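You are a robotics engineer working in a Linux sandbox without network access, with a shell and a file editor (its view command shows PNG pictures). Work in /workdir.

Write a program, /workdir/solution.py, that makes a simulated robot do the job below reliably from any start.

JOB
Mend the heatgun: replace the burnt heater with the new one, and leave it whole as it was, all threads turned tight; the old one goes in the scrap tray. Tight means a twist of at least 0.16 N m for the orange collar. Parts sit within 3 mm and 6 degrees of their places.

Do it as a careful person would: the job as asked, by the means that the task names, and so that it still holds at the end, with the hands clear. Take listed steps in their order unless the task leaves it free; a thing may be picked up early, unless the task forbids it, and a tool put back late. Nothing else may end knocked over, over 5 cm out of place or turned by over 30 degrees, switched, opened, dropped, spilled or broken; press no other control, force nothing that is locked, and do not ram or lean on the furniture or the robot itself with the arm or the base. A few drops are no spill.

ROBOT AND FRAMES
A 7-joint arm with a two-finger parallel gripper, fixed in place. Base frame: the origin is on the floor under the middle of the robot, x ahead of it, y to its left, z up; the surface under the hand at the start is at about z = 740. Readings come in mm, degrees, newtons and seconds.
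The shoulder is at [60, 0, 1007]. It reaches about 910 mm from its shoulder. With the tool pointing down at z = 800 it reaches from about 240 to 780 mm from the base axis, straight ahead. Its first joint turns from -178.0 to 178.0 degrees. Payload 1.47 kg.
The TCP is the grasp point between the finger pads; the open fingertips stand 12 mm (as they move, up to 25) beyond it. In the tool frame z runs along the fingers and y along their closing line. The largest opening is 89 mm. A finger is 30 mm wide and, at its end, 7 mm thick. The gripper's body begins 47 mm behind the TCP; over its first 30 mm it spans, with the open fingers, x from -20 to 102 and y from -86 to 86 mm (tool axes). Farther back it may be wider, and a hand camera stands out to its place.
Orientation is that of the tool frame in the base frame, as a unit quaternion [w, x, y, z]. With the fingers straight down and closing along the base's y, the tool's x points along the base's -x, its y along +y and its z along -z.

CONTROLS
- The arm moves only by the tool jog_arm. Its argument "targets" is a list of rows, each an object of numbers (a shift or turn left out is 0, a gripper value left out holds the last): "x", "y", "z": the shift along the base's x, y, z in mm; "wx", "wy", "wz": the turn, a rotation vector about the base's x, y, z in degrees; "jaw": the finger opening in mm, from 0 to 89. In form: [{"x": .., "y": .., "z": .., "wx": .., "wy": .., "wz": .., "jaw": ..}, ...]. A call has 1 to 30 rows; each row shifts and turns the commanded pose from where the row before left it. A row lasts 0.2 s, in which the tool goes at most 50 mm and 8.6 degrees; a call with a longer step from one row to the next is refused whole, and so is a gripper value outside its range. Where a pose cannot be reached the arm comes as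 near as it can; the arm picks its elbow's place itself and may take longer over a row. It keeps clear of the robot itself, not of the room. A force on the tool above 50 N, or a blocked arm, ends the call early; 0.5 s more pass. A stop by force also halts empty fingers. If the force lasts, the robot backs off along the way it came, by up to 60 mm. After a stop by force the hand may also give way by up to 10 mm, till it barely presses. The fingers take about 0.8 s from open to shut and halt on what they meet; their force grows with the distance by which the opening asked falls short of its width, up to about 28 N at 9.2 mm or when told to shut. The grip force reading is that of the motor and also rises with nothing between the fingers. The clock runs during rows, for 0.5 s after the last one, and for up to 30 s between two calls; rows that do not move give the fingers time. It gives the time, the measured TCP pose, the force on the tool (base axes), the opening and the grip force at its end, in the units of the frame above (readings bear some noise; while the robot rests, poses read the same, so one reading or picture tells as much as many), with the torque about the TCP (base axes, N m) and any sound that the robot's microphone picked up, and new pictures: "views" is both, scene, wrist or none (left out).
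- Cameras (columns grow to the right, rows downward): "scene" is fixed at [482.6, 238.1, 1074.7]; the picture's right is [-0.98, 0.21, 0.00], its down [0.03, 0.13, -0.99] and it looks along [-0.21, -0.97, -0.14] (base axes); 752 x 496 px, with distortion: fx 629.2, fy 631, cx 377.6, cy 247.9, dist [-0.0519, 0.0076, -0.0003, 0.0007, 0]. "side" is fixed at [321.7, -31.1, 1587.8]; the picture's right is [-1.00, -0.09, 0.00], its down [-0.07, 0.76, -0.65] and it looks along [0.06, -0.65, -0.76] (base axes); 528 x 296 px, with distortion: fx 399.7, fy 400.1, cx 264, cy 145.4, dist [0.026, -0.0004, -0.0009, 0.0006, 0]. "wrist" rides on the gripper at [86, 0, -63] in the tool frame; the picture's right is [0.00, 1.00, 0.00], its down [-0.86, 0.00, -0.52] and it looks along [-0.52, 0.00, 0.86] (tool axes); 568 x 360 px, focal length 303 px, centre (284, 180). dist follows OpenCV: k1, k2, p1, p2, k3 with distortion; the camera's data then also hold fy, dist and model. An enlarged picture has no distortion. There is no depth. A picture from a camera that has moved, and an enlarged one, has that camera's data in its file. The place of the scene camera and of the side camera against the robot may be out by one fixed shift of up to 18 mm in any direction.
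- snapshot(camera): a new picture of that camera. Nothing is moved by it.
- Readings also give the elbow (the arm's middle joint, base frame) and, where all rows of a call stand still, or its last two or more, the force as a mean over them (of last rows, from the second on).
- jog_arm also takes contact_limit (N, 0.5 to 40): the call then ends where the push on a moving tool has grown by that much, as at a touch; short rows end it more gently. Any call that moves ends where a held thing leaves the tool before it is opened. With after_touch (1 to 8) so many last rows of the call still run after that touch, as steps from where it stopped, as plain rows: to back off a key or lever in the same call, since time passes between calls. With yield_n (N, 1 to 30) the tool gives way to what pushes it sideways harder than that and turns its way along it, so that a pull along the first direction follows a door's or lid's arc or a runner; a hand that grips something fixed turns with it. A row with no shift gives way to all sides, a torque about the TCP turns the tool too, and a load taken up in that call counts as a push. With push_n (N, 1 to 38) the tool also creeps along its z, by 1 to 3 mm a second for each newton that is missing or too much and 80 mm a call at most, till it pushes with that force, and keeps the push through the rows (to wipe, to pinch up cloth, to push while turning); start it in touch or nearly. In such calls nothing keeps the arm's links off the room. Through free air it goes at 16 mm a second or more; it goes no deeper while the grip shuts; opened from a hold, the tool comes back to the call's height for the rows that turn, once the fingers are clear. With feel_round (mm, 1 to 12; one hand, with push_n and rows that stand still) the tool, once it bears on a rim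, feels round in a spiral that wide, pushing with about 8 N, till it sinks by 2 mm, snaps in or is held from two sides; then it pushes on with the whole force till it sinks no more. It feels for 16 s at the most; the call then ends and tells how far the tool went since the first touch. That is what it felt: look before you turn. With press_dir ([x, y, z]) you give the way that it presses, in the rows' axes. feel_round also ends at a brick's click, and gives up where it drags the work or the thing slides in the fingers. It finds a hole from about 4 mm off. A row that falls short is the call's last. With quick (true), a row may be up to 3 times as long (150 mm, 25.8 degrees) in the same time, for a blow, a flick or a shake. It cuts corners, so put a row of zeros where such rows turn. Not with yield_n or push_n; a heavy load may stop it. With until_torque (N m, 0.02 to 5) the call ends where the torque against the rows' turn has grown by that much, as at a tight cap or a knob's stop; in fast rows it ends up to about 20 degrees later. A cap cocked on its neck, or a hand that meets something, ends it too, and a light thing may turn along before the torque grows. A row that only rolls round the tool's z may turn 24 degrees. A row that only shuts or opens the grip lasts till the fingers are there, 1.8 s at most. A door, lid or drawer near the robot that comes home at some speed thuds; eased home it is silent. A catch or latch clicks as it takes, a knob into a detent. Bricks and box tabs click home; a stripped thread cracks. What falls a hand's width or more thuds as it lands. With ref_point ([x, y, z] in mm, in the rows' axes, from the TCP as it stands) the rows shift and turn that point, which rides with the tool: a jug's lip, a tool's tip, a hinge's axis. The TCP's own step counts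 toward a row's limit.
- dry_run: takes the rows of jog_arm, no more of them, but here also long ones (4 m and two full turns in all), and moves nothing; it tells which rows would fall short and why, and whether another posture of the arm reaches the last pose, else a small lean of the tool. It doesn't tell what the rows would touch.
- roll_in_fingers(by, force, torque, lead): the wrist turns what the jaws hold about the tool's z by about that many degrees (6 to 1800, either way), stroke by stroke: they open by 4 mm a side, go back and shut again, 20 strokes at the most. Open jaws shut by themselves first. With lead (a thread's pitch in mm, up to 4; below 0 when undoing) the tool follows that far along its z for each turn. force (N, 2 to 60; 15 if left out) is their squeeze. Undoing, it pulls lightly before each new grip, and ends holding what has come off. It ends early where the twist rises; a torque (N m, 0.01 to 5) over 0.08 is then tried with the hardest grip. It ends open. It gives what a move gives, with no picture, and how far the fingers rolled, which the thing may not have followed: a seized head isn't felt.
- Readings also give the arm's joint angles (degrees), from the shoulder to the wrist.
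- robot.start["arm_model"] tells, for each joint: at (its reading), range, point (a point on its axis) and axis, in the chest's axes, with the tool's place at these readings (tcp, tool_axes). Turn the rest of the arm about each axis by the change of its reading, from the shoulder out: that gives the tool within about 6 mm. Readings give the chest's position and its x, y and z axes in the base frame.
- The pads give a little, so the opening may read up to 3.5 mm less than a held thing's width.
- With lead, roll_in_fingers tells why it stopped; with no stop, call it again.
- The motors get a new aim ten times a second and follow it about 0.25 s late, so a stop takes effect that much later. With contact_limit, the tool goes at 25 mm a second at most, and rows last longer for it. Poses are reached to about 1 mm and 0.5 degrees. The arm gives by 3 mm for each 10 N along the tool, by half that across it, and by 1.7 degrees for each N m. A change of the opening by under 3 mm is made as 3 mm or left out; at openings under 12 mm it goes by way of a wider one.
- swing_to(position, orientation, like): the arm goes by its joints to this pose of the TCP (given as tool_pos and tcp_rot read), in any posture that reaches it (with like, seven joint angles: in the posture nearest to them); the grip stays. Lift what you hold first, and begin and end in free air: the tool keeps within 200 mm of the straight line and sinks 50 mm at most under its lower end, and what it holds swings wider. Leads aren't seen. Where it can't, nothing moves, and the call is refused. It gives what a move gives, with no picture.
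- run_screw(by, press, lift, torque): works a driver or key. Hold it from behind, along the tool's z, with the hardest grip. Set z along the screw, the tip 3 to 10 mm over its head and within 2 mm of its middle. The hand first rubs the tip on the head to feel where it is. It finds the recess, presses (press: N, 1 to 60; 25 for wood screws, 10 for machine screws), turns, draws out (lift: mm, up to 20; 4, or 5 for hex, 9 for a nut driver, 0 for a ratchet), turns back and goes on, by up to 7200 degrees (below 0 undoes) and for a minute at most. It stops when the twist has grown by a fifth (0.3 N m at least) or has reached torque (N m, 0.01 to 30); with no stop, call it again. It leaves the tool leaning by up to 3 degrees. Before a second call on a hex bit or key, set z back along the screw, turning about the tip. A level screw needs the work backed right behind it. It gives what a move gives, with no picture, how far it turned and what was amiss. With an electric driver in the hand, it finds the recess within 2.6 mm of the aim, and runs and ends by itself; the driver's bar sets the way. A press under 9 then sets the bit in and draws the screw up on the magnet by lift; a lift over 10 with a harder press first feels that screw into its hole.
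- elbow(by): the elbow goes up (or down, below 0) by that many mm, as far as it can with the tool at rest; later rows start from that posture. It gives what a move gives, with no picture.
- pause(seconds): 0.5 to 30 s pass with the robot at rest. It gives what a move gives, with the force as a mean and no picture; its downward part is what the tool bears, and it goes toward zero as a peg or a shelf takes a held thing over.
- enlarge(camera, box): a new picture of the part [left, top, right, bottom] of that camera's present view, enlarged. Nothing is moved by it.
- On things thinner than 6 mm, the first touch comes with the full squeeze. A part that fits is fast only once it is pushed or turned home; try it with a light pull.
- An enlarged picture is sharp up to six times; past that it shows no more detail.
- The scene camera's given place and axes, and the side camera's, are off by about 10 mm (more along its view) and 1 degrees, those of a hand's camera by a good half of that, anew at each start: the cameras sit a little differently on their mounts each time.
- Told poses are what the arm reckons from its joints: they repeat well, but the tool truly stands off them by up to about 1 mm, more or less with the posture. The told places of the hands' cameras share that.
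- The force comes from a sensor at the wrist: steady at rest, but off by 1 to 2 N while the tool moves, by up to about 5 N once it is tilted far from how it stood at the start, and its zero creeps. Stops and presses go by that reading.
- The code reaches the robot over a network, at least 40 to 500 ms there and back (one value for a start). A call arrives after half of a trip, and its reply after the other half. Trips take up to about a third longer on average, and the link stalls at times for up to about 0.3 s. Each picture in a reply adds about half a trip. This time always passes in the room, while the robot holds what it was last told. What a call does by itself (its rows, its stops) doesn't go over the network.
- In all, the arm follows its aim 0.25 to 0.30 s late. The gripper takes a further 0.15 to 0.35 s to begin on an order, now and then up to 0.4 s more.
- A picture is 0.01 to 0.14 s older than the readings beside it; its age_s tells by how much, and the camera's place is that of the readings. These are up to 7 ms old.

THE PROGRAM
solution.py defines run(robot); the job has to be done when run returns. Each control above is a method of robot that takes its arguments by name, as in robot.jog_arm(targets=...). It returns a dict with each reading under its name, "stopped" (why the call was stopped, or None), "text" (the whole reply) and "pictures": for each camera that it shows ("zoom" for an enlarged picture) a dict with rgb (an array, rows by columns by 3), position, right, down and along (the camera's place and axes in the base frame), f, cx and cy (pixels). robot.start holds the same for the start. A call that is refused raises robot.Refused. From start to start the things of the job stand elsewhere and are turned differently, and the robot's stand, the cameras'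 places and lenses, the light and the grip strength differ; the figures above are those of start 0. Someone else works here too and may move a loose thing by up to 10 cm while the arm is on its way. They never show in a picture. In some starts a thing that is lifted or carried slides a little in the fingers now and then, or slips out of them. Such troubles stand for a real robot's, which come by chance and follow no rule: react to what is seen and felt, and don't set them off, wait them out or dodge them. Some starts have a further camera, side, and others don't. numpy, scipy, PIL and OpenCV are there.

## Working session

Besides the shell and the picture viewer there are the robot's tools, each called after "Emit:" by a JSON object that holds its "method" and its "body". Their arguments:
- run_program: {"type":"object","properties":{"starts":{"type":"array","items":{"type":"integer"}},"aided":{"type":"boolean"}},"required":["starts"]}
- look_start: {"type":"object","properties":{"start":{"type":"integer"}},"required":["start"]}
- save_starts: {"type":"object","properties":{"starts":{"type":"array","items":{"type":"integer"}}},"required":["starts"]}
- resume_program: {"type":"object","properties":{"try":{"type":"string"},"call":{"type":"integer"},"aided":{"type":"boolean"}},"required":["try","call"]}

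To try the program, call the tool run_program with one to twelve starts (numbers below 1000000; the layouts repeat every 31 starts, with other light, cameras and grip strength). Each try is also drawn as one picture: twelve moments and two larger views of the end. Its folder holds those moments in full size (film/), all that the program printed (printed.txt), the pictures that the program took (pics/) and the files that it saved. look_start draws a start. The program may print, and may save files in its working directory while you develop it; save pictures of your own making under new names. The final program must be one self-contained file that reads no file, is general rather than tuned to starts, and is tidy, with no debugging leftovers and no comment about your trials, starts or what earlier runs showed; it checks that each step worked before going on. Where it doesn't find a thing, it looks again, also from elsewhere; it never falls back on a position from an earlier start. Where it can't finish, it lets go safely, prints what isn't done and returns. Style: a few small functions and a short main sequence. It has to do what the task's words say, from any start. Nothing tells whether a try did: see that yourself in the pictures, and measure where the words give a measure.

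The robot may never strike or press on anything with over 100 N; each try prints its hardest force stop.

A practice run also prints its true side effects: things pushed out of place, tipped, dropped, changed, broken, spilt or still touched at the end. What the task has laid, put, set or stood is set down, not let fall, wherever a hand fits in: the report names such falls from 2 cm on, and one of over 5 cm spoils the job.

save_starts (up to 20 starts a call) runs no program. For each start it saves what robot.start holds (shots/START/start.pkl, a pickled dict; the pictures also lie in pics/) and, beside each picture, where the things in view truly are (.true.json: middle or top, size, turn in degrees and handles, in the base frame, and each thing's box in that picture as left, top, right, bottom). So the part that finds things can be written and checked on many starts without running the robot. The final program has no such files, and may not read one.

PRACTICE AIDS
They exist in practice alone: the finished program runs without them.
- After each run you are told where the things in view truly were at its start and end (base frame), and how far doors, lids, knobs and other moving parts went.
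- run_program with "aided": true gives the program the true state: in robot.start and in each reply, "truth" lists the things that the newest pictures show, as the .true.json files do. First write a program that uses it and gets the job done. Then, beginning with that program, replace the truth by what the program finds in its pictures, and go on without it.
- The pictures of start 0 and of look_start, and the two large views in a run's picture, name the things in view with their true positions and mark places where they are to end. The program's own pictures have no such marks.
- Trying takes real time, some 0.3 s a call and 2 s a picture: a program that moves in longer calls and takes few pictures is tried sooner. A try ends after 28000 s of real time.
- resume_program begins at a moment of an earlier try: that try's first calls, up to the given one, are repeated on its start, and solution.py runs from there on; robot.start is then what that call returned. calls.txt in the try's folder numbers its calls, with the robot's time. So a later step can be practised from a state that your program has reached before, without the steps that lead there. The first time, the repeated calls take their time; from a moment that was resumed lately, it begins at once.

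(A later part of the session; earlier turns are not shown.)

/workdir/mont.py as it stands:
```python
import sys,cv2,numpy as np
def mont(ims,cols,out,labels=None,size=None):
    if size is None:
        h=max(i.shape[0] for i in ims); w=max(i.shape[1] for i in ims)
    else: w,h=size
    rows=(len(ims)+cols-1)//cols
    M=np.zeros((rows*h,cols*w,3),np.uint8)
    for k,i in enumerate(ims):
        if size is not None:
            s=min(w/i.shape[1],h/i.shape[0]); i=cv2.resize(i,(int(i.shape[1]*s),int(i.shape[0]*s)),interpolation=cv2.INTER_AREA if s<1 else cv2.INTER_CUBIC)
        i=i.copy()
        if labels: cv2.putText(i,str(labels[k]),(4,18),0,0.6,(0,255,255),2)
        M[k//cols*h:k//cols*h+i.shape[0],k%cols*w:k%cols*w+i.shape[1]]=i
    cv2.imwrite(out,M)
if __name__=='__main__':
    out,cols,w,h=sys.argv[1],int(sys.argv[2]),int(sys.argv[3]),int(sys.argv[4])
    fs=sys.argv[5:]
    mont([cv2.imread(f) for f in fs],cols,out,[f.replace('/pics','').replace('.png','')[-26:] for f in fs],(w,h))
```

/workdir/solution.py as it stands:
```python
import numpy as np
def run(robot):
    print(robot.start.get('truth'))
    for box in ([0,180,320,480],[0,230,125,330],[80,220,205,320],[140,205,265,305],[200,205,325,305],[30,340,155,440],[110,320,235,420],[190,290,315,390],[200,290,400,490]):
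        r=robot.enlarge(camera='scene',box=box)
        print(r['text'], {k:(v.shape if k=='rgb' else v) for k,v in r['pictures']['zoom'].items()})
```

View /workdir/v/b.png

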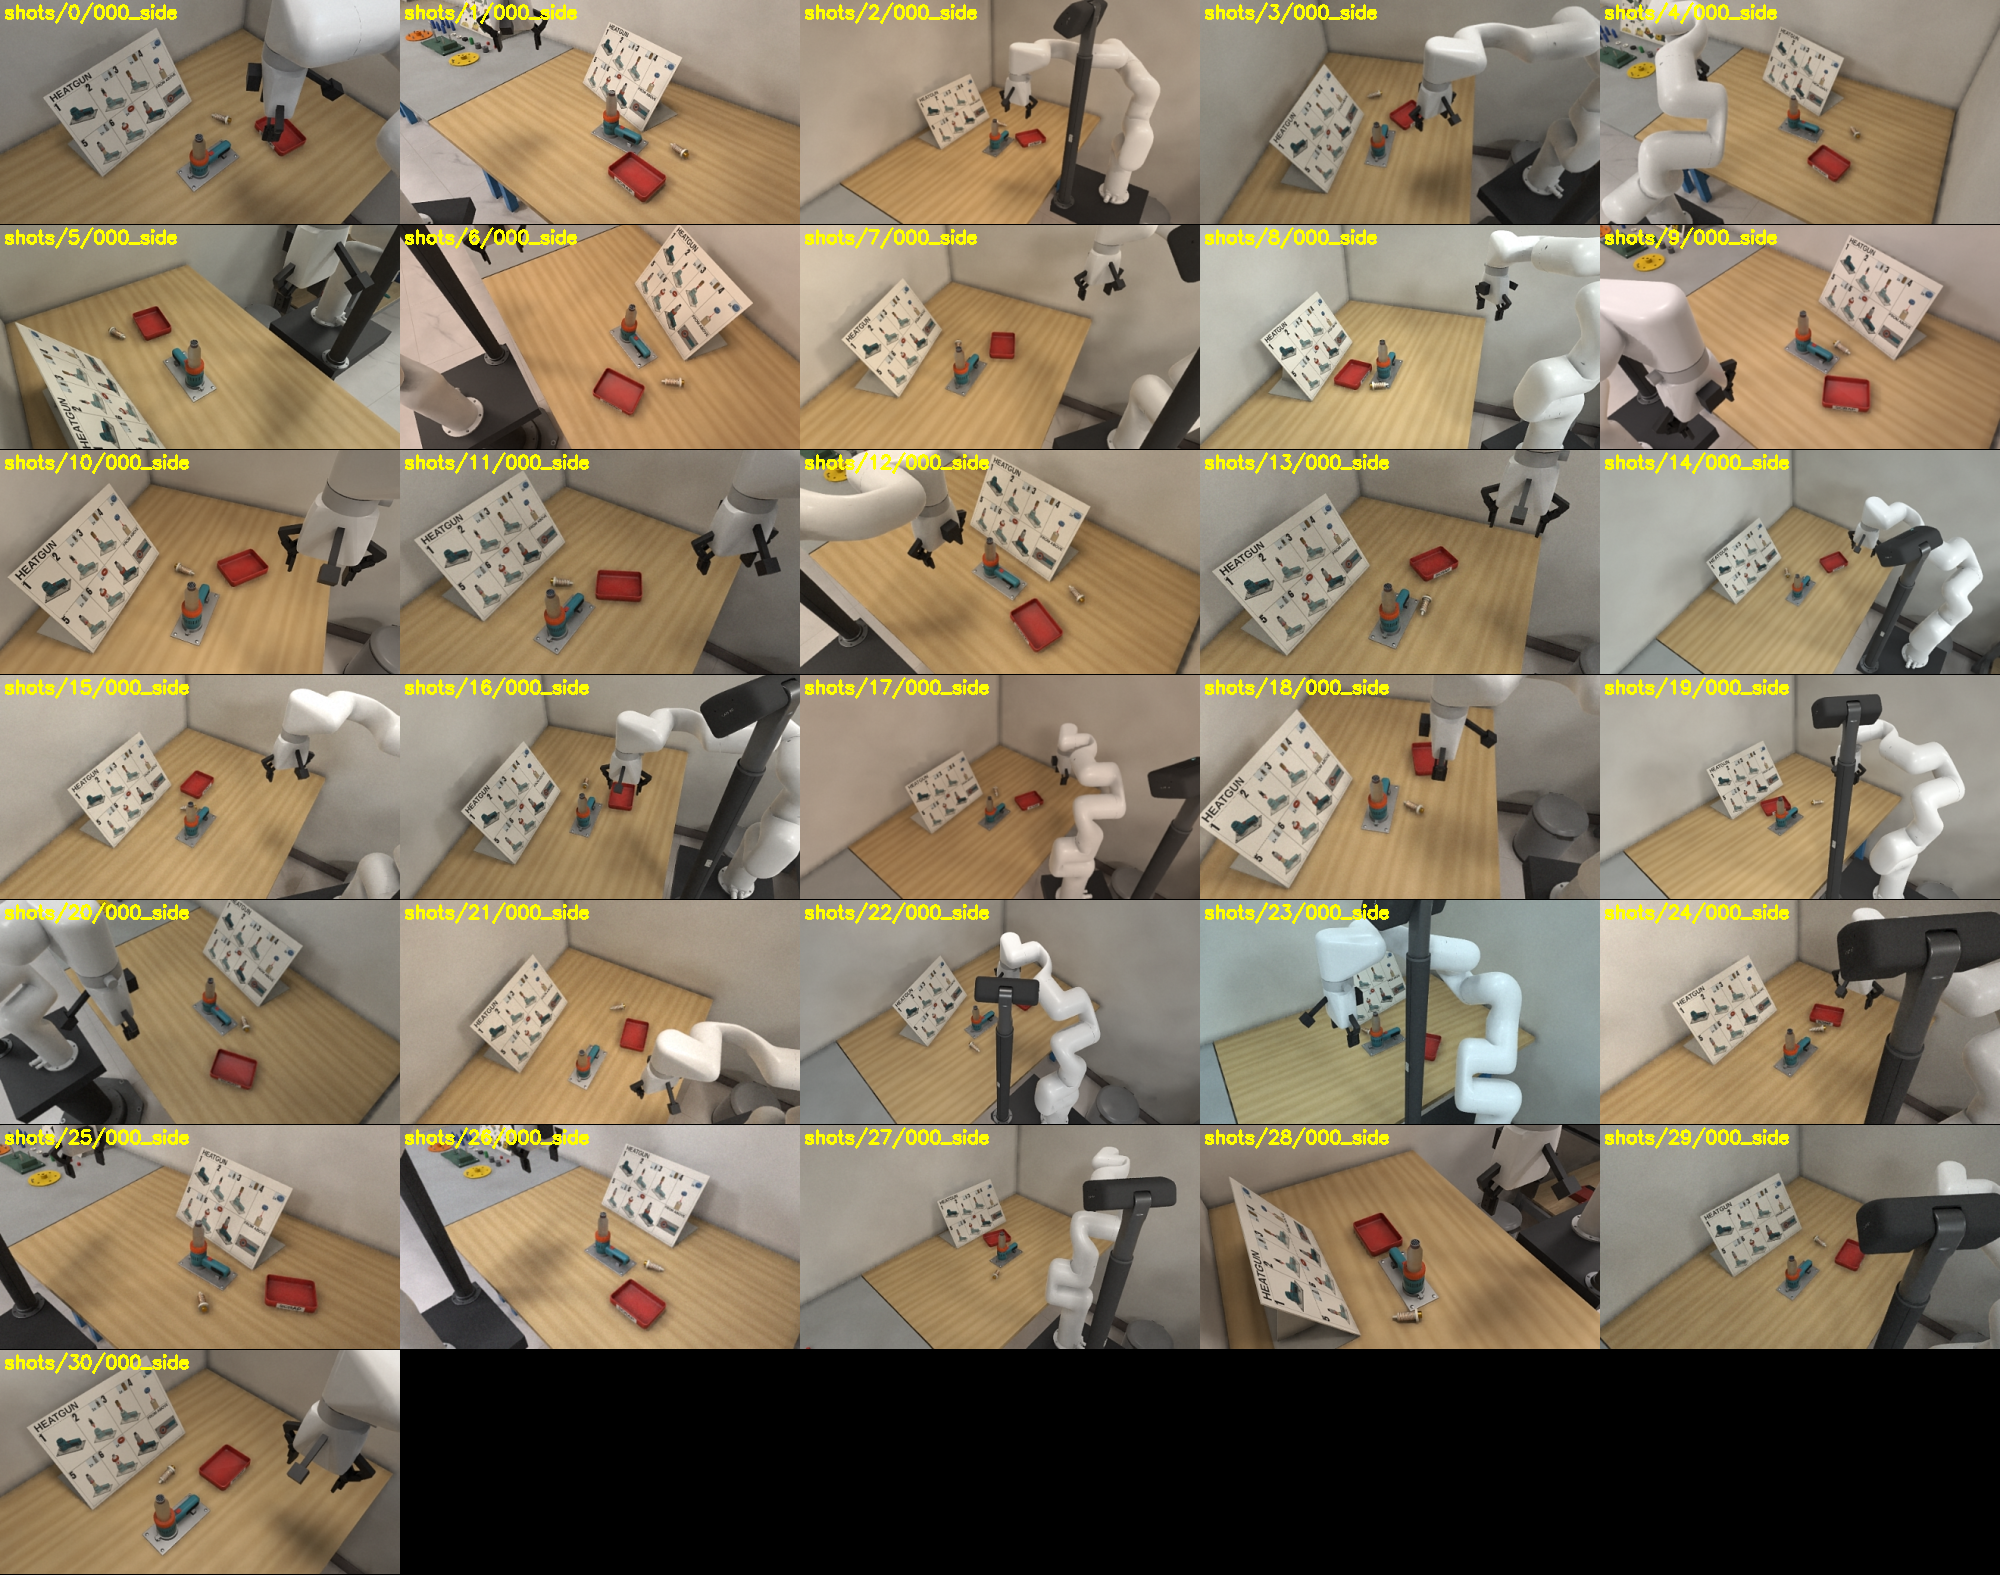

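```bash
cd /workdir; cat > dev.py <<'E'
import pickle,json,glob,numpy as np,cv2
from mont import mont
def start(i): return pickle.load(open(f'/workdir/shots/{i}/start.pkl','rb'))
def truth(i):
    th={}
    for f in glob.glob(f'/workdir/shots/{i}/pics/*.true.json'):
        for t in json.load(open(f))['things']: th[t['name']]=t
    return th
def load(png):
    d=json.load(open(png[:-4]+'.json'))
    d={k:(np.array(v) if isinstance(v,list) else v) for k,v in d.items()}
    d['rgb']=cv2.imread(png)[:,:,::-1].copy(); return d
def proj(c,P):
    d=np.asarray(P,float)-c['position']; z=d@c['along']; x=d@c['right']/z; y=d@c['down']/z
    if 'dist' in c:
        k1,k2,p1,p2,k3=c['dist']; r=x*x+y*y; s=1+k1*r+k2*r*r+k3*r**3
        x,y=x*s+2*p1*x*y+p2*(r+2*x*x),y*s+p1*(r+2*y*y)+2*p2*x*y
    return np.stack([c['cx']+c['f']*x,c['cy']+c.get('fy',c['f'])*y],-1)
E
python3 - <<'E'
from dev import *
ims=[]
for i in range(31):
    s=start(i);t=truth(i);g=np.array(t['orange collar']['centre'],float);a=np.radians(t['orange collar']['yaw'])
    u=np.array([np.cos(a),np.sin(a),0]);v=np.array([-np.sin(a),np.cos(a),0])
    L=lambda p:(int((np.array(p)-g)@u),int((np.array(p)-g)@v))
    h=t['heater'];tr=t['gun scrap'] if 'gun scrap' in t else None
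    print(i,'shoulder',L([60,0,0]),'r',int(np.hypot(g[0]-60,g[1])),'heater',L(h['centre']),'r',int(np.hypot(h['centre'][0]-60,h['centre'][1])),'yaw',(h['yaw']-np.degrees(a)+180)%360-180,'tray',tr and (L(tr['top']),(tr['yaw']-np.degrees(a)+180)%360-180),'tool',L(s['tool_pos']), 'cam', L(s['pictures']['scene']['position']))
    U,V=np.meshgrid(np.arange(-700,700,3.),np.arange(500,-500,-3.))
    P=g+U[...,None]*u+V[...,None]*v;P[...,2]=740
    c=s['pictures']['side'];m=proj(c,P).astype(np.float32)
    im=cv2.remap(c['rgb'][:,:,::-1],m[...,0],m[...,1],1)
    for k in range(-600,700,200):
        cv2.line(im,((k+700)//3,0),((k+700)//3,400),(255,255,255) if k else (0,255,0),1)
    for k in range(-400,500,200):
        cv2.line(im,(0,(500-k)//3),(600,(500-k)//3),(255,255,255) if k else (0,255,0),1)
    ims.append(im)
mont([ims[i] for i in (1,2,3,4,5,6,8,9,14,20,25,28)],4,'v/a.png',(1,2,3,4,5,6,8,9,14,20,25,28))
E
```

```text
0 shoulder (-132, -585) r 600 heater (191, 111) r 768 yaw 114.0 tray None tool (42, -167) cam (-600, -455)
1 shoulder (-182, -634) r 660 heater (237, 67) r 818 yaw 161.0 tray ((183, -116), np.float64(-9.0)) tool (-150, -214) cam (-750, -109)
2 shoulder (20, -628) r 628 heater (214, 99) r 752 yaw -79.0 tray ((178, -122), np.float64(-35.0)) tool (-160, -222) cam (-620, -358)
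3 shoulder (2, -635) r 635 heater (335, 104) r 811 yaw 120.0 tray ((232, -84), np.float64(-37.0)) tool (-69, -203) cam (-602, -437)
4 shoulder (-140, -618) r 633 heater (263, 90) r 815 yaw 136.0 tray ((229, -125), np.float64(-14.0)) tool (-216, -299) cam (-673, -452)
5 shoulder (-30, -628) r 628 heater (341, 125) r 839 yaw -154.0 tray ((322, -9), np.float64(-5.0)) tool (-174, -139) cam (-416, -577)
6 shoulder (-30, -628) r 628 heater (240, 21) r 702 yaw -129.0 tray ((169, -157), np.float64(29.0)) tool (-252, -295) cam (-700, -389)
7 shoulder (2, -635) r 635 heater (162, 114) r 767 yaw -142.0 tray ((256, -58), np.float64(22.0)) tool (231, -396) cam (-351, -715)
8 shoulder (-231, -585) r 629 heater (-63, -2) r 606 yaw 130.0 tray ((-28, 126), np.float64(-4.0)) tool (113, -381) cam (-533, -617)
9 shoulder (-130, -628) r 641 heater (118, 83) r 753 yaw -6.0 tray ((233, -77), np.float64(29.0)) tool (132, -468) cam (-698, -234)
10 shoulder (-130, -628) r 641 heater (187, 100) r 794 yaw -95.0 tray ((268, -84), np.float64(138.0)) tool (-27, -263) cam (-822, -710)
11 shoulder (2, -635) r 635 heater (152, 101) r 751 yaw -60.0 tray ((239, -68), np.float64(118.0)) tool (167, -345) cam (-853, -591)
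12 shoulder (-30, -628) r 628 heater (292, 111) r 806 yaw 158.0 tray ((247, -72), np.float64(-19.0)) tool (12, -184) cam (-574, -461)
13 shoulder (-80, -628) r 633 heater (115, -69) r 592 yaw -175.0 tray ((310, -31), np.float64(-36.0)) tool (123, -262) cam (-769, -765)
14 shoulder (20, -678) r 678 heater (97, 139) r 820 yaw 43.0 tray ((322, -59), np.float64(-29.0)) tool (146, -267) cam (-570, -512)
15 shoulder (2, -635) r 635 heater (103, 86) r 729 yaw 125.0 tray ((249, 132), np.float64(0.0)) tool (122, -285) cam (-427, -589)
16 shoulder (-80, -628) r 633 heater (236, 74) r 769 yaw 10.0 tray ((200, -119), np.float64(7.0)) tool (-33, -172) cam (-706, -382)
17 shoulder (-132, -585) r 600 heater (205, 129) r 791 yaw -130.0 tray ((265, -82), np.float64(-25.0)) tool (207, -289) cam (-816, -712)
18 shoulder (-190, -568) r 598 heater (47, -106) r 519 yaw 65.0 tray ((275, -128), np.float64(15.0)) tool (-25, -169) cam (-931, -709)
19 shoulder (-30, -628) r 628 heater (273, -32) r 668 yaw -36.0 tray ((91, 128), np.float64(-25.0)) tool (126, -283) cam (-603, -269)
20 shoulder (-190, -568) r 598 heater (153, 60) r 716 yaw 148.0 tray ((264, -112), np.float64(30.0)) tool (108, -376) cam (-646, -495)
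21 shoulder (2, -635) r 635 heater (375, 21) r 756 yaw 129.0 tray ((267, -115), np.float64(12.0)) tool (-63, -296) cam (-559, -437)
22 shoulder (-80, -628) r 633 heater (-97, -91) r 537 yaw -86.0 tray ((336, -27), np.float64(93.0)) tool (51, -183) cam (-627, -861)
23 shoulder (20, -628) r 628 heater (8, 111) r 739 yaw 107.0 tray ((174, -144), np.float64(37.0)) tool (-269, -310) cam (-660, -616)
24 shoulder (-130, -628) r 641 heater (220, 20) r 736 yaw 57.0 tray ((324, 36), np.float64(-70.0)) tool (79, -201) cam (-595, -350)
25 shoulder (-130, -628) r 641 heater (113, -124) r 559 yaw 139.0 tray ((309, 69), np.float64(27.0)) tool (-267, -171) cam (-638, -443)
26 shoulder (-30, -628) r 628 heater (195, 67) r 730 yaw 20.0 tray ((247, -103), np.float64(-1.0)) tool (-107, -150) cam (-605, -435)
27 shoulder (-190, -568) r 598 heater (-115, -68) r 505 yaw 24.0 tray ((115, 152), np.float64(160.0)) tool (254, -381) cam (-700, -391)
28 shoulder (-80, -628) r 633 heater (-71, 61) r 689 yaw 64.0 tray ((230, -1), np.float64(1.0)) tool (-112, -132) cam (-526, -457)
29 shoulder (-80, -628) r 633 heater (268, 47) r 759 yaw -97.0 tray ((287, -116), np.float64(8.0)) tool (248, -377) cam (-596, -296)
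30 shoulder (70, -628) r 631 heater (127, 146) r 776 yaw -173.0 tray ((282, 28), np.float64(3.0)) tool (200, -254) cam (-1053, -886)
```

View /workdir/v/a.png

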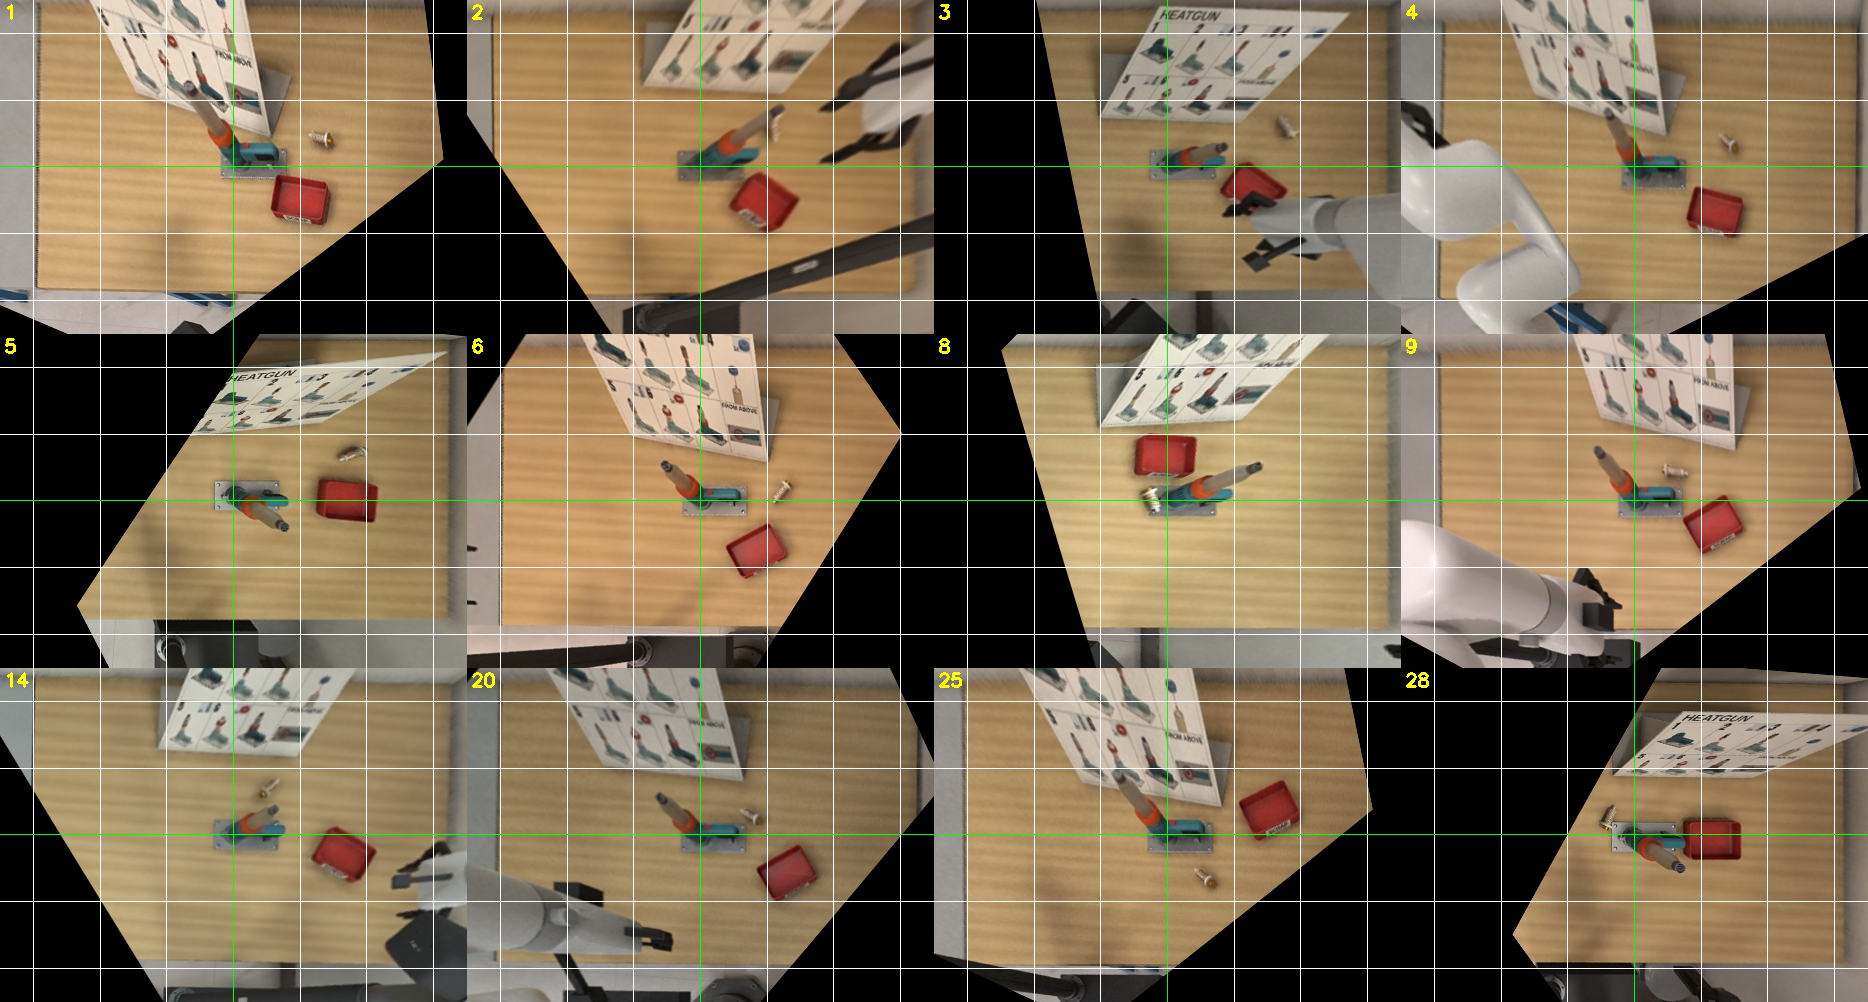

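```bash
cd /workdir; mkdir -p ex; cat > ex/lib.py <<'E'
import numpy as np, cv2
from scipy.spatial.transform import Rotation as Rot
np.set_printoptions(precision=2,suppress=True,linewidth=160)
def rz(a): return Rot.from_euler('z',a,degrees=True).as_matrix()
def aim(head,tilt=0.,roll=0.):
    """tool leaning toward heading by tilt, camera on the far/upper side"""
    return rz(head)@Rot.from_euler('y',-tilt,degrees=True).as_matrix()@np.diag([1.,-1,-1])@rz(roll)
def qmat(q): return Rot.from_quat([q[1],q[2],q[3],q[0]]).as_matrix()
def matq(R):
    q=Rot.from_matrix(R).as_quat(); return [float(q[3]),float(q[0]),float(q[1]),float(q[2])]
class A:
    def __init__(s,robot):
        s.robot=robot; s.take(robot.start,True)
    def take(s,r,sync=False):
        s.r=r; s.mp=np.array(r['tool_pos']); s.mR=qmat(r['tcp_rot'])
        if sync or r['stopped']: s.p,s.R=s.mp.copy(),s.mR.copy()
        return r
    def show(s,tag=''):
        r=s.r
        print(tag,'t',r['time_s'],'p',s.mp,'dp',s.mp-s.p,'dR',Rot.from_matrix(s.mR@s.R.T).as_rotvec(degrees=True),'F',r['wrist_force'],'T',r['ft_torque'],'w',r['grip_width'],r['finger_force'],'q',r['joint angles'],r['stopped'] or '',r.get('sound',''))
    def rows(s,p,R,v=40,w=8):
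        d=p-s.p; rv=Rot.from_matrix(R@s.R.T).as_rotvec(degrees=True)
        n=max(1,int(np.ceil(max(np.linalg.norm(d)/v,np.linalg.norm(rv)/w))))
        return [dict(zip(('x','y','z','wx','wy','wz'),map(float,np.r_[d,rv]/n))) for _ in range(n)]
    def go(s,p=None,R=None,v=40,w=8,tag='go',jaw=None,still=0,**kw):
        p=s.p if p is None else np.array(p,float); R=s.R if R is None else R
        rows=s.rows(p,R,v,w)+[{} for _ in range(still)]
        if jaw is not None: rows[0]['jaw']=jaw
        s.p,s.R=p,R
        for i in range(0,len(rows),30):
            r=s.take(s.robot.jog_arm(targets=rows[i:i+30],**kw))
            if r['stopped']: break
        s.show(tag); return r
    def by(s,d,**kw): return s.go(s.p+np.array(d,float),**kw)
    def jaw(s,w,**kw):
        r=s.take(s.robot.jog_arm(targets=[{'jaw':w},{},{}],**kw)); s.show('jaw'); return r
    def swing(s,p,R,like=None):
        kw={} if like is None else {'like':[float(x) for x in like]}
        r=s.take(s.robot.swing_to(position=[float(x) for x in p],orientation=matq(R),**kw))
        if not r['stopped']: s.p,s.R=np.array(p,float),R
        s.show('swing'); return r
    def zoom(s,P,half,cam='wrist'):
        c=s.robot.snapshot(camera=cam)['pictures'][cam]
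        d=np.array(P)-c['position']; z=d@c['along']; u=c['cx']+c['f']*(d@c['right'])/z; v=c['cy']+c['f']*(d@c['down'])/z
        h=half*c['f']/z; H,W=c['rgb'].shape[:2]
        box=[int(max(0,u-h*W/H)),int(max(0,v-h)),int(min(W,u+h*W/H)),int(min(H,v+h))]
        return s.robot.enlarge(camera=cam,box=box)
def find(r,name):
    for t in r.get('truth',[]):
        if t['name']==name: return t
E
cat > mk.sh <<'E'
cat /workdir/ex/lib.py /workdir/ex/$1.py > /workdir/solution.py
E
cat > ex/e1.py <<'E'
def run(robot):
    a=A(robot)
    g=np.array([90,628,829.]); h=np.array([330,649,753.])
    head=np.degrees(np.arctan2(g[1],g[0]-60))
    a.go(g+[0,-150,200],aim(head),views='wrist'); print(a.r['text'])
    a.go(g+[0,-100,130],aim(head,45),views='both')
    a.go(g+[0,-100,0],aim(head,90),views='both')
    a.zoom(g+[0,0,10],100)
    a.zoom(g+[0,0,10],40)
    a.go(g+[0,-100,0],aim(head+40,90),views='both')
    a.go(g+[0,-100,0],aim(head-40,90),views='both')
    a.go(g+[0,-100,130],aim(head,45))
    a.go(h+[0,0,120],aim(39,0),views='both')
    a.zoom(h,40)
    a.go(h+[0,0,80],aim(129,0),views='both')
    a.zoom(h,40)
    print(a.r['text'],a.r.keys(),a.r['truth'])
E
sh mk.sh e1
```

```text
(no output)
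```

Emit:
{"method": "run_program", "body": {"starts": [6], "aided": true}}

```text
start 6: the program ran to its end; ended at 20 s after 16 calls; force stops 0; side effects: none; picture: runs/004_start6/film.png
truly, at the start (base frame, mm): steel barrel middle [90.0, 628.0, 878.0], turned 0.0 degrees; heater middle [330.0, 649.0, 753.0], turned -129.0 degrees; orange collar middle [90.0, 628.0, 829.0], turned 0.0 degrees; gun scrap top [259.0, 471.0, 744.0], turned 29.0 degrees
truly, at the end (base frame, mm): steel barrel middle [90.0, 628.0, 878.0], turned 0.0 degrees; heater middle [330.0, 649.0, 753.0], turned -129.0 degrees; orange collar middle [90.0, 628.0, 829.0], turned 0.0 degrees; gun scrap top [259.0, 471.0, 744.0], turned 29.0 degrees; scrap tray middle [259.0, 471.0, 755.0], turned 29.0 degrees; leaflet middle [99.0, 878.0, 873.0], turned -11.0 degrees
.14] w 88.8 0.0 q [62.5, 54.4, 14.5, 138.9, -24.7, -89.8, -16.9] stopped in row 4: the arm was blocked; the commanded pose is now the measured one 
go t 10.9 p [ 96.2 524.8 840.7] dp [0. 0. 0.] dR [0. 0. 0.] F [0.9, -0.8, 1.0] T [-0.15, 0.0, 0.12] w 88.8 0.2 q [62.7, 54.6, 15.5, 138.8, -21.5, -90.8, -17.4] stopped in row 2: the arm was blocked; the commanded pose is now the measured one 
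go t 13.2 p [ 90.1 527.2 959.2] dp [ 0.1 -0.8  0.2] dR [ 0.28 -0.3  -0.37] F [0.5, -0.5, 1.1] T [-0.05, 0.07, 0.07] w 88.8 0.2 q [85.2, -4.4, -2.3, 146.4, -18.9, -7.7, 15.6]  
go t 16.4 p [329.9 648.8 872.8] dp [-0.1 -0.2 -0.2] dR [-0.31 -0.84  0.01] F [-0.3, -0.4, 0.1] T [0.06, -0.04, 0.0] w 88.8 0.0 q [73.1, 58.0, -12.9, 45.3, 10.2, 77.5, 25.0]  
go t 19.9 p [329.9 648.3 832.9] dp [-0.1 -0.7 -0.1] dR [ 0.67 -0.45 -0.34] F [0.2, -0.9, -0.7] T [0.11, 0.04, 0.0] w 88.8 0.1 q [67.1, 57.0, 0.7, 53.0, -0.8, 69.2, -61.0]  
time_s: 19.9
tool_pos: [329.9, 648.3, 832.9]
tcp_rot: [0.001, 0.433, 0.901, 0.007]
wrist_force: [0.2, -0.9, -0.7]
ft_torque: [0.11, 0.04, 0.0]
grip_width: 88.8
finger_force: 0.1
joint angles: [67.1, 57.0, 0.7, 53.0, -0.8, 69.2, -61.0]
elbow: [166.2, 252.9, 1122.8]
joints allow a turn about the tool's z of: [250.0, -120.0]
chest position: [0.1, 0.0, 1007.0]
chest axes: [[1.0, 0.0, 0.0], [0.0, 1.0, 0.0], [0.0, 0.0, 1.0]]
hardest press of base, trunk or arm so far: 79 N
stops so far: 3 dict_keys(['stopped', 'text', 'time_s', 'tool_pos', 'tcp_rot', 'wrist_force', 'ft_torque', 'grip_width', 'finger_force', 'joint angles', 'elbow', "joints allow a turn about the tool's z of", 'chest position', 'chest axes', 'hardest press of base, trunk or arm so far', 'stops so far', 'truth', 'pictures']) [{'name': 'steel barrel', 'centre': [90.0, 628.0, 878.0], 'size': [44.0, 44.0, 100.0], 'yaw': 0.0, 'tilt': 0, 'foot_top_z': [828.0, 928.0]}, {'name': 'heater', 'centre': [330.0, 649.0, 753.0], 'size': [31.0, 31.0, 75.0], 'yaw': -129.0, 'tilt': 96, 'foot_top_z': [734.0, 772.0]}, {'name': 'orange collar', 'centre': [90.0, 628.0, 829.0], 'size': [58.0, 58.0, 19.0], 'yaw': 0.0, 'tilt': 0, 'foot_top_z': [819.0, 838.0]}, {'name': 'gun scrap', 'top': [259.0, 471.0, 744.0], 'size': [144.0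, 104.0], 'yaw': 29.0}, {'name': 'scrap tray', 'centre': [259.0, 471.0, 755.0], 'size': [150.0, 110.0, 30.0], 'yaw': 29.0, 'tilt': 0, 'foot_top_z': [740.0, 770.0]}, {'name': 'leaflet', 'centre': [99.0, 878.0, 873.0], 'size': [420.0, 193.0, 265.0], 'yaw': -11.0, 'tilt': 0, 'foot_top_z': [740.0, 1005.0]}]
```

```bash
cd /workdir; cut -c1-300 runs/004_start6/printed.txt | head -30; ls runs/004_start6/pics/*.png; python3 mont.py v/a.png 4 500 330 $(ls runs/004_start6/pics/*.png | tail -n +4)
```

```text
go t 3.0 p [  90.7  478.6 1029.6] dp [0.7 0.6 0.6] dR [ 0.09  0.24 -0.18] F [0.0, -0.2, -0.1] T [0.04, -0.01, 0.0] w 88.8 0.0 q [96.9, 0.1, -10.6, 106.6, 0.2, 73.3, -0.9]  
time_s: 3.0
tool_pos: [90.7, 478.6, 1029.6]
tcp_rot: [-0.002, 0.725, 0.689, -0.001]
wrist_force: [0.0, -0.2, -0.1]
ft_torque: [0.04, -0.01, 0.0]
grip_width: 88.8
finger_force: 0.0
joint angles: [96.9, 0.1, -10.6, 106.6, 0.2, 73.3, -0.9]
elbow: [63.0, 53.0, 1300.1]
joints allow a turn about the tool's z of: [170.0, -170.0]
chest position: [0.1, 0.0, 1007.0]
chest axes: [[1.0, 0.0, 0.0], [0.0, 1.0, 0.0], [0.0, 0.0, 1.0]]
go t 5.0 p [ 89.7 527.3 958.8] dp [-0.3 -0.7 -0.2] dR [-0.   -0.19  0.02] F [0.3, -0.6, 0.3] T [0.0, 0.05, 0.05] w 88.8 0.0 q [92.9, -4.5, -8.4, 146.6, -11.1, -7.2, 8.4]  
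go t 7.9 p [ 92.9 520.1 840.9] dp [0. 0. 0.] dR [0. 0. 0.] F [1.0, -1.0, 0.9] T [-0.12, 0.03, 0.15] w 88.8 0.0 q [65.6, 53.3, 20.1, 141.5, -6.5, -92.4, -19.5] stopped in row 6: the arm was blocked; the commanded pose is now the measured one 
go t 9.8 p [ 91.3 522.7 838.2] dp [0. 0. 0.] dR [0. 0. 0.] F [1.0, -0.9, 1.0] T [-0.14, 0.0, 0.14] w 88.8 0.0 q [62.5, 54.4, 14.5, 138.9, -24.7, -89.8, -16.9] stopped in row 4: the arm was blocked; the commanded pose is now the measured one 
go t 10.9 p [ 96.2 524.8 840.7] dp [0. 0. 0.] dR [0. 0. 0.] F [0.9, -0.8, 1.0] T [-0.15, 0.0, 0.12] w 88.8 0.2 q [62.7, 54.6, 15.5, 138.8, -21.5, -90.8, -17.4] stopped in row 2: the arm was blocked; the commanded pose is now the measured one 
go t 13.2 p [ 90.1 527.2 959.2] dp [ 0.1 -0.8  0.2] dR [ 0.28 -0.3  -0.37] F [0.5, -0.5, 1.1] T [-0.05, 0.07, 0.07] w 88.8 0.2 q [85.2, -4.4, -2.3, 146.4, -18.9, -7.7, 15.6]  
go t 16.4 p [329.9 648.8 872.8] dp [-0.1 -0.2 -0.2] dR [-0.31 -0.84  0.01] F [-0.3, -0.4, 0.1] T [0.06, -0.04, 0.0] w 88.8 0.0 q [73.1, 58.0, -12.9, 45.3, 10.2, 77.5, 25.0]  
go t 19.9 p [329.9 648.3 832.9] dp [-0.1 -0.7 -0.1] dR [ 0.67 -0.45 -0.34] F [0.2, -0.9, -0.7] T [0.11, 0.04, 0.0] w 88.8 0.1 q [67.1, 57.0, 0.7, 53.0, -0.8, 69.2, -61.0]  
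time_s: 19.9
tool_pos: [329.9, 648.3, 832.9]
tcp_rot: [0.001, 0.433, 0.901, 0.007]
wrist_force: [0.2, -0.9, -0.7]
ft_torque: [0.11, 0.04, 0.0]
grip_width: 88.8
finger_force: 0.1
joint angles: [67.1, 57.0, 0.7, 53.0, -0.8, 69.2, -61.0]
elbow: [166.2, 252.9, 1122.8]
joints allow a turn about the tool's z of: [250.0, -120.0]
runs/004_start6/pics/000_scene.png
runs/004_start6/pics/000_side.png
runs/004_start6/pics/000_wrist.png
runs/004_start6/pics/001_wrist.png
runs/004_start6/pics/002_scene.png
runs/004_start6/pics/002_wrist.png
runs/004_start6/pics/003_scene.png
runs/004_start6/pics/003_wrist.png
runs/004_start6/pics/004_wrist.png
runs/004_start6/pics/005_zoom.png
runs/004_start6/pics/006_wrist.png
runs/004_start6/pics/007_zoom.png
runs/004_start6/pics/008_scene.png
runs/004_start6/pics/008_wrist.png
runs/004_start6/pics/009_scene.png
runs/004_start6/pics/009_wrist.png
runs/004_start6/pics/011_scene.png
runs/004_start6/pics/011_wrist.png
runs/004_start6/pics/012_wrist.png
runs/004_start6/pics/013_zoom.png
runs/004_start6/pics/014_scene.png
runs/004_start6/pics/014_wrist.png
runs/004_start6/pics/015_wrist.png
runs/004_start6/pics/016_zoom.png
```

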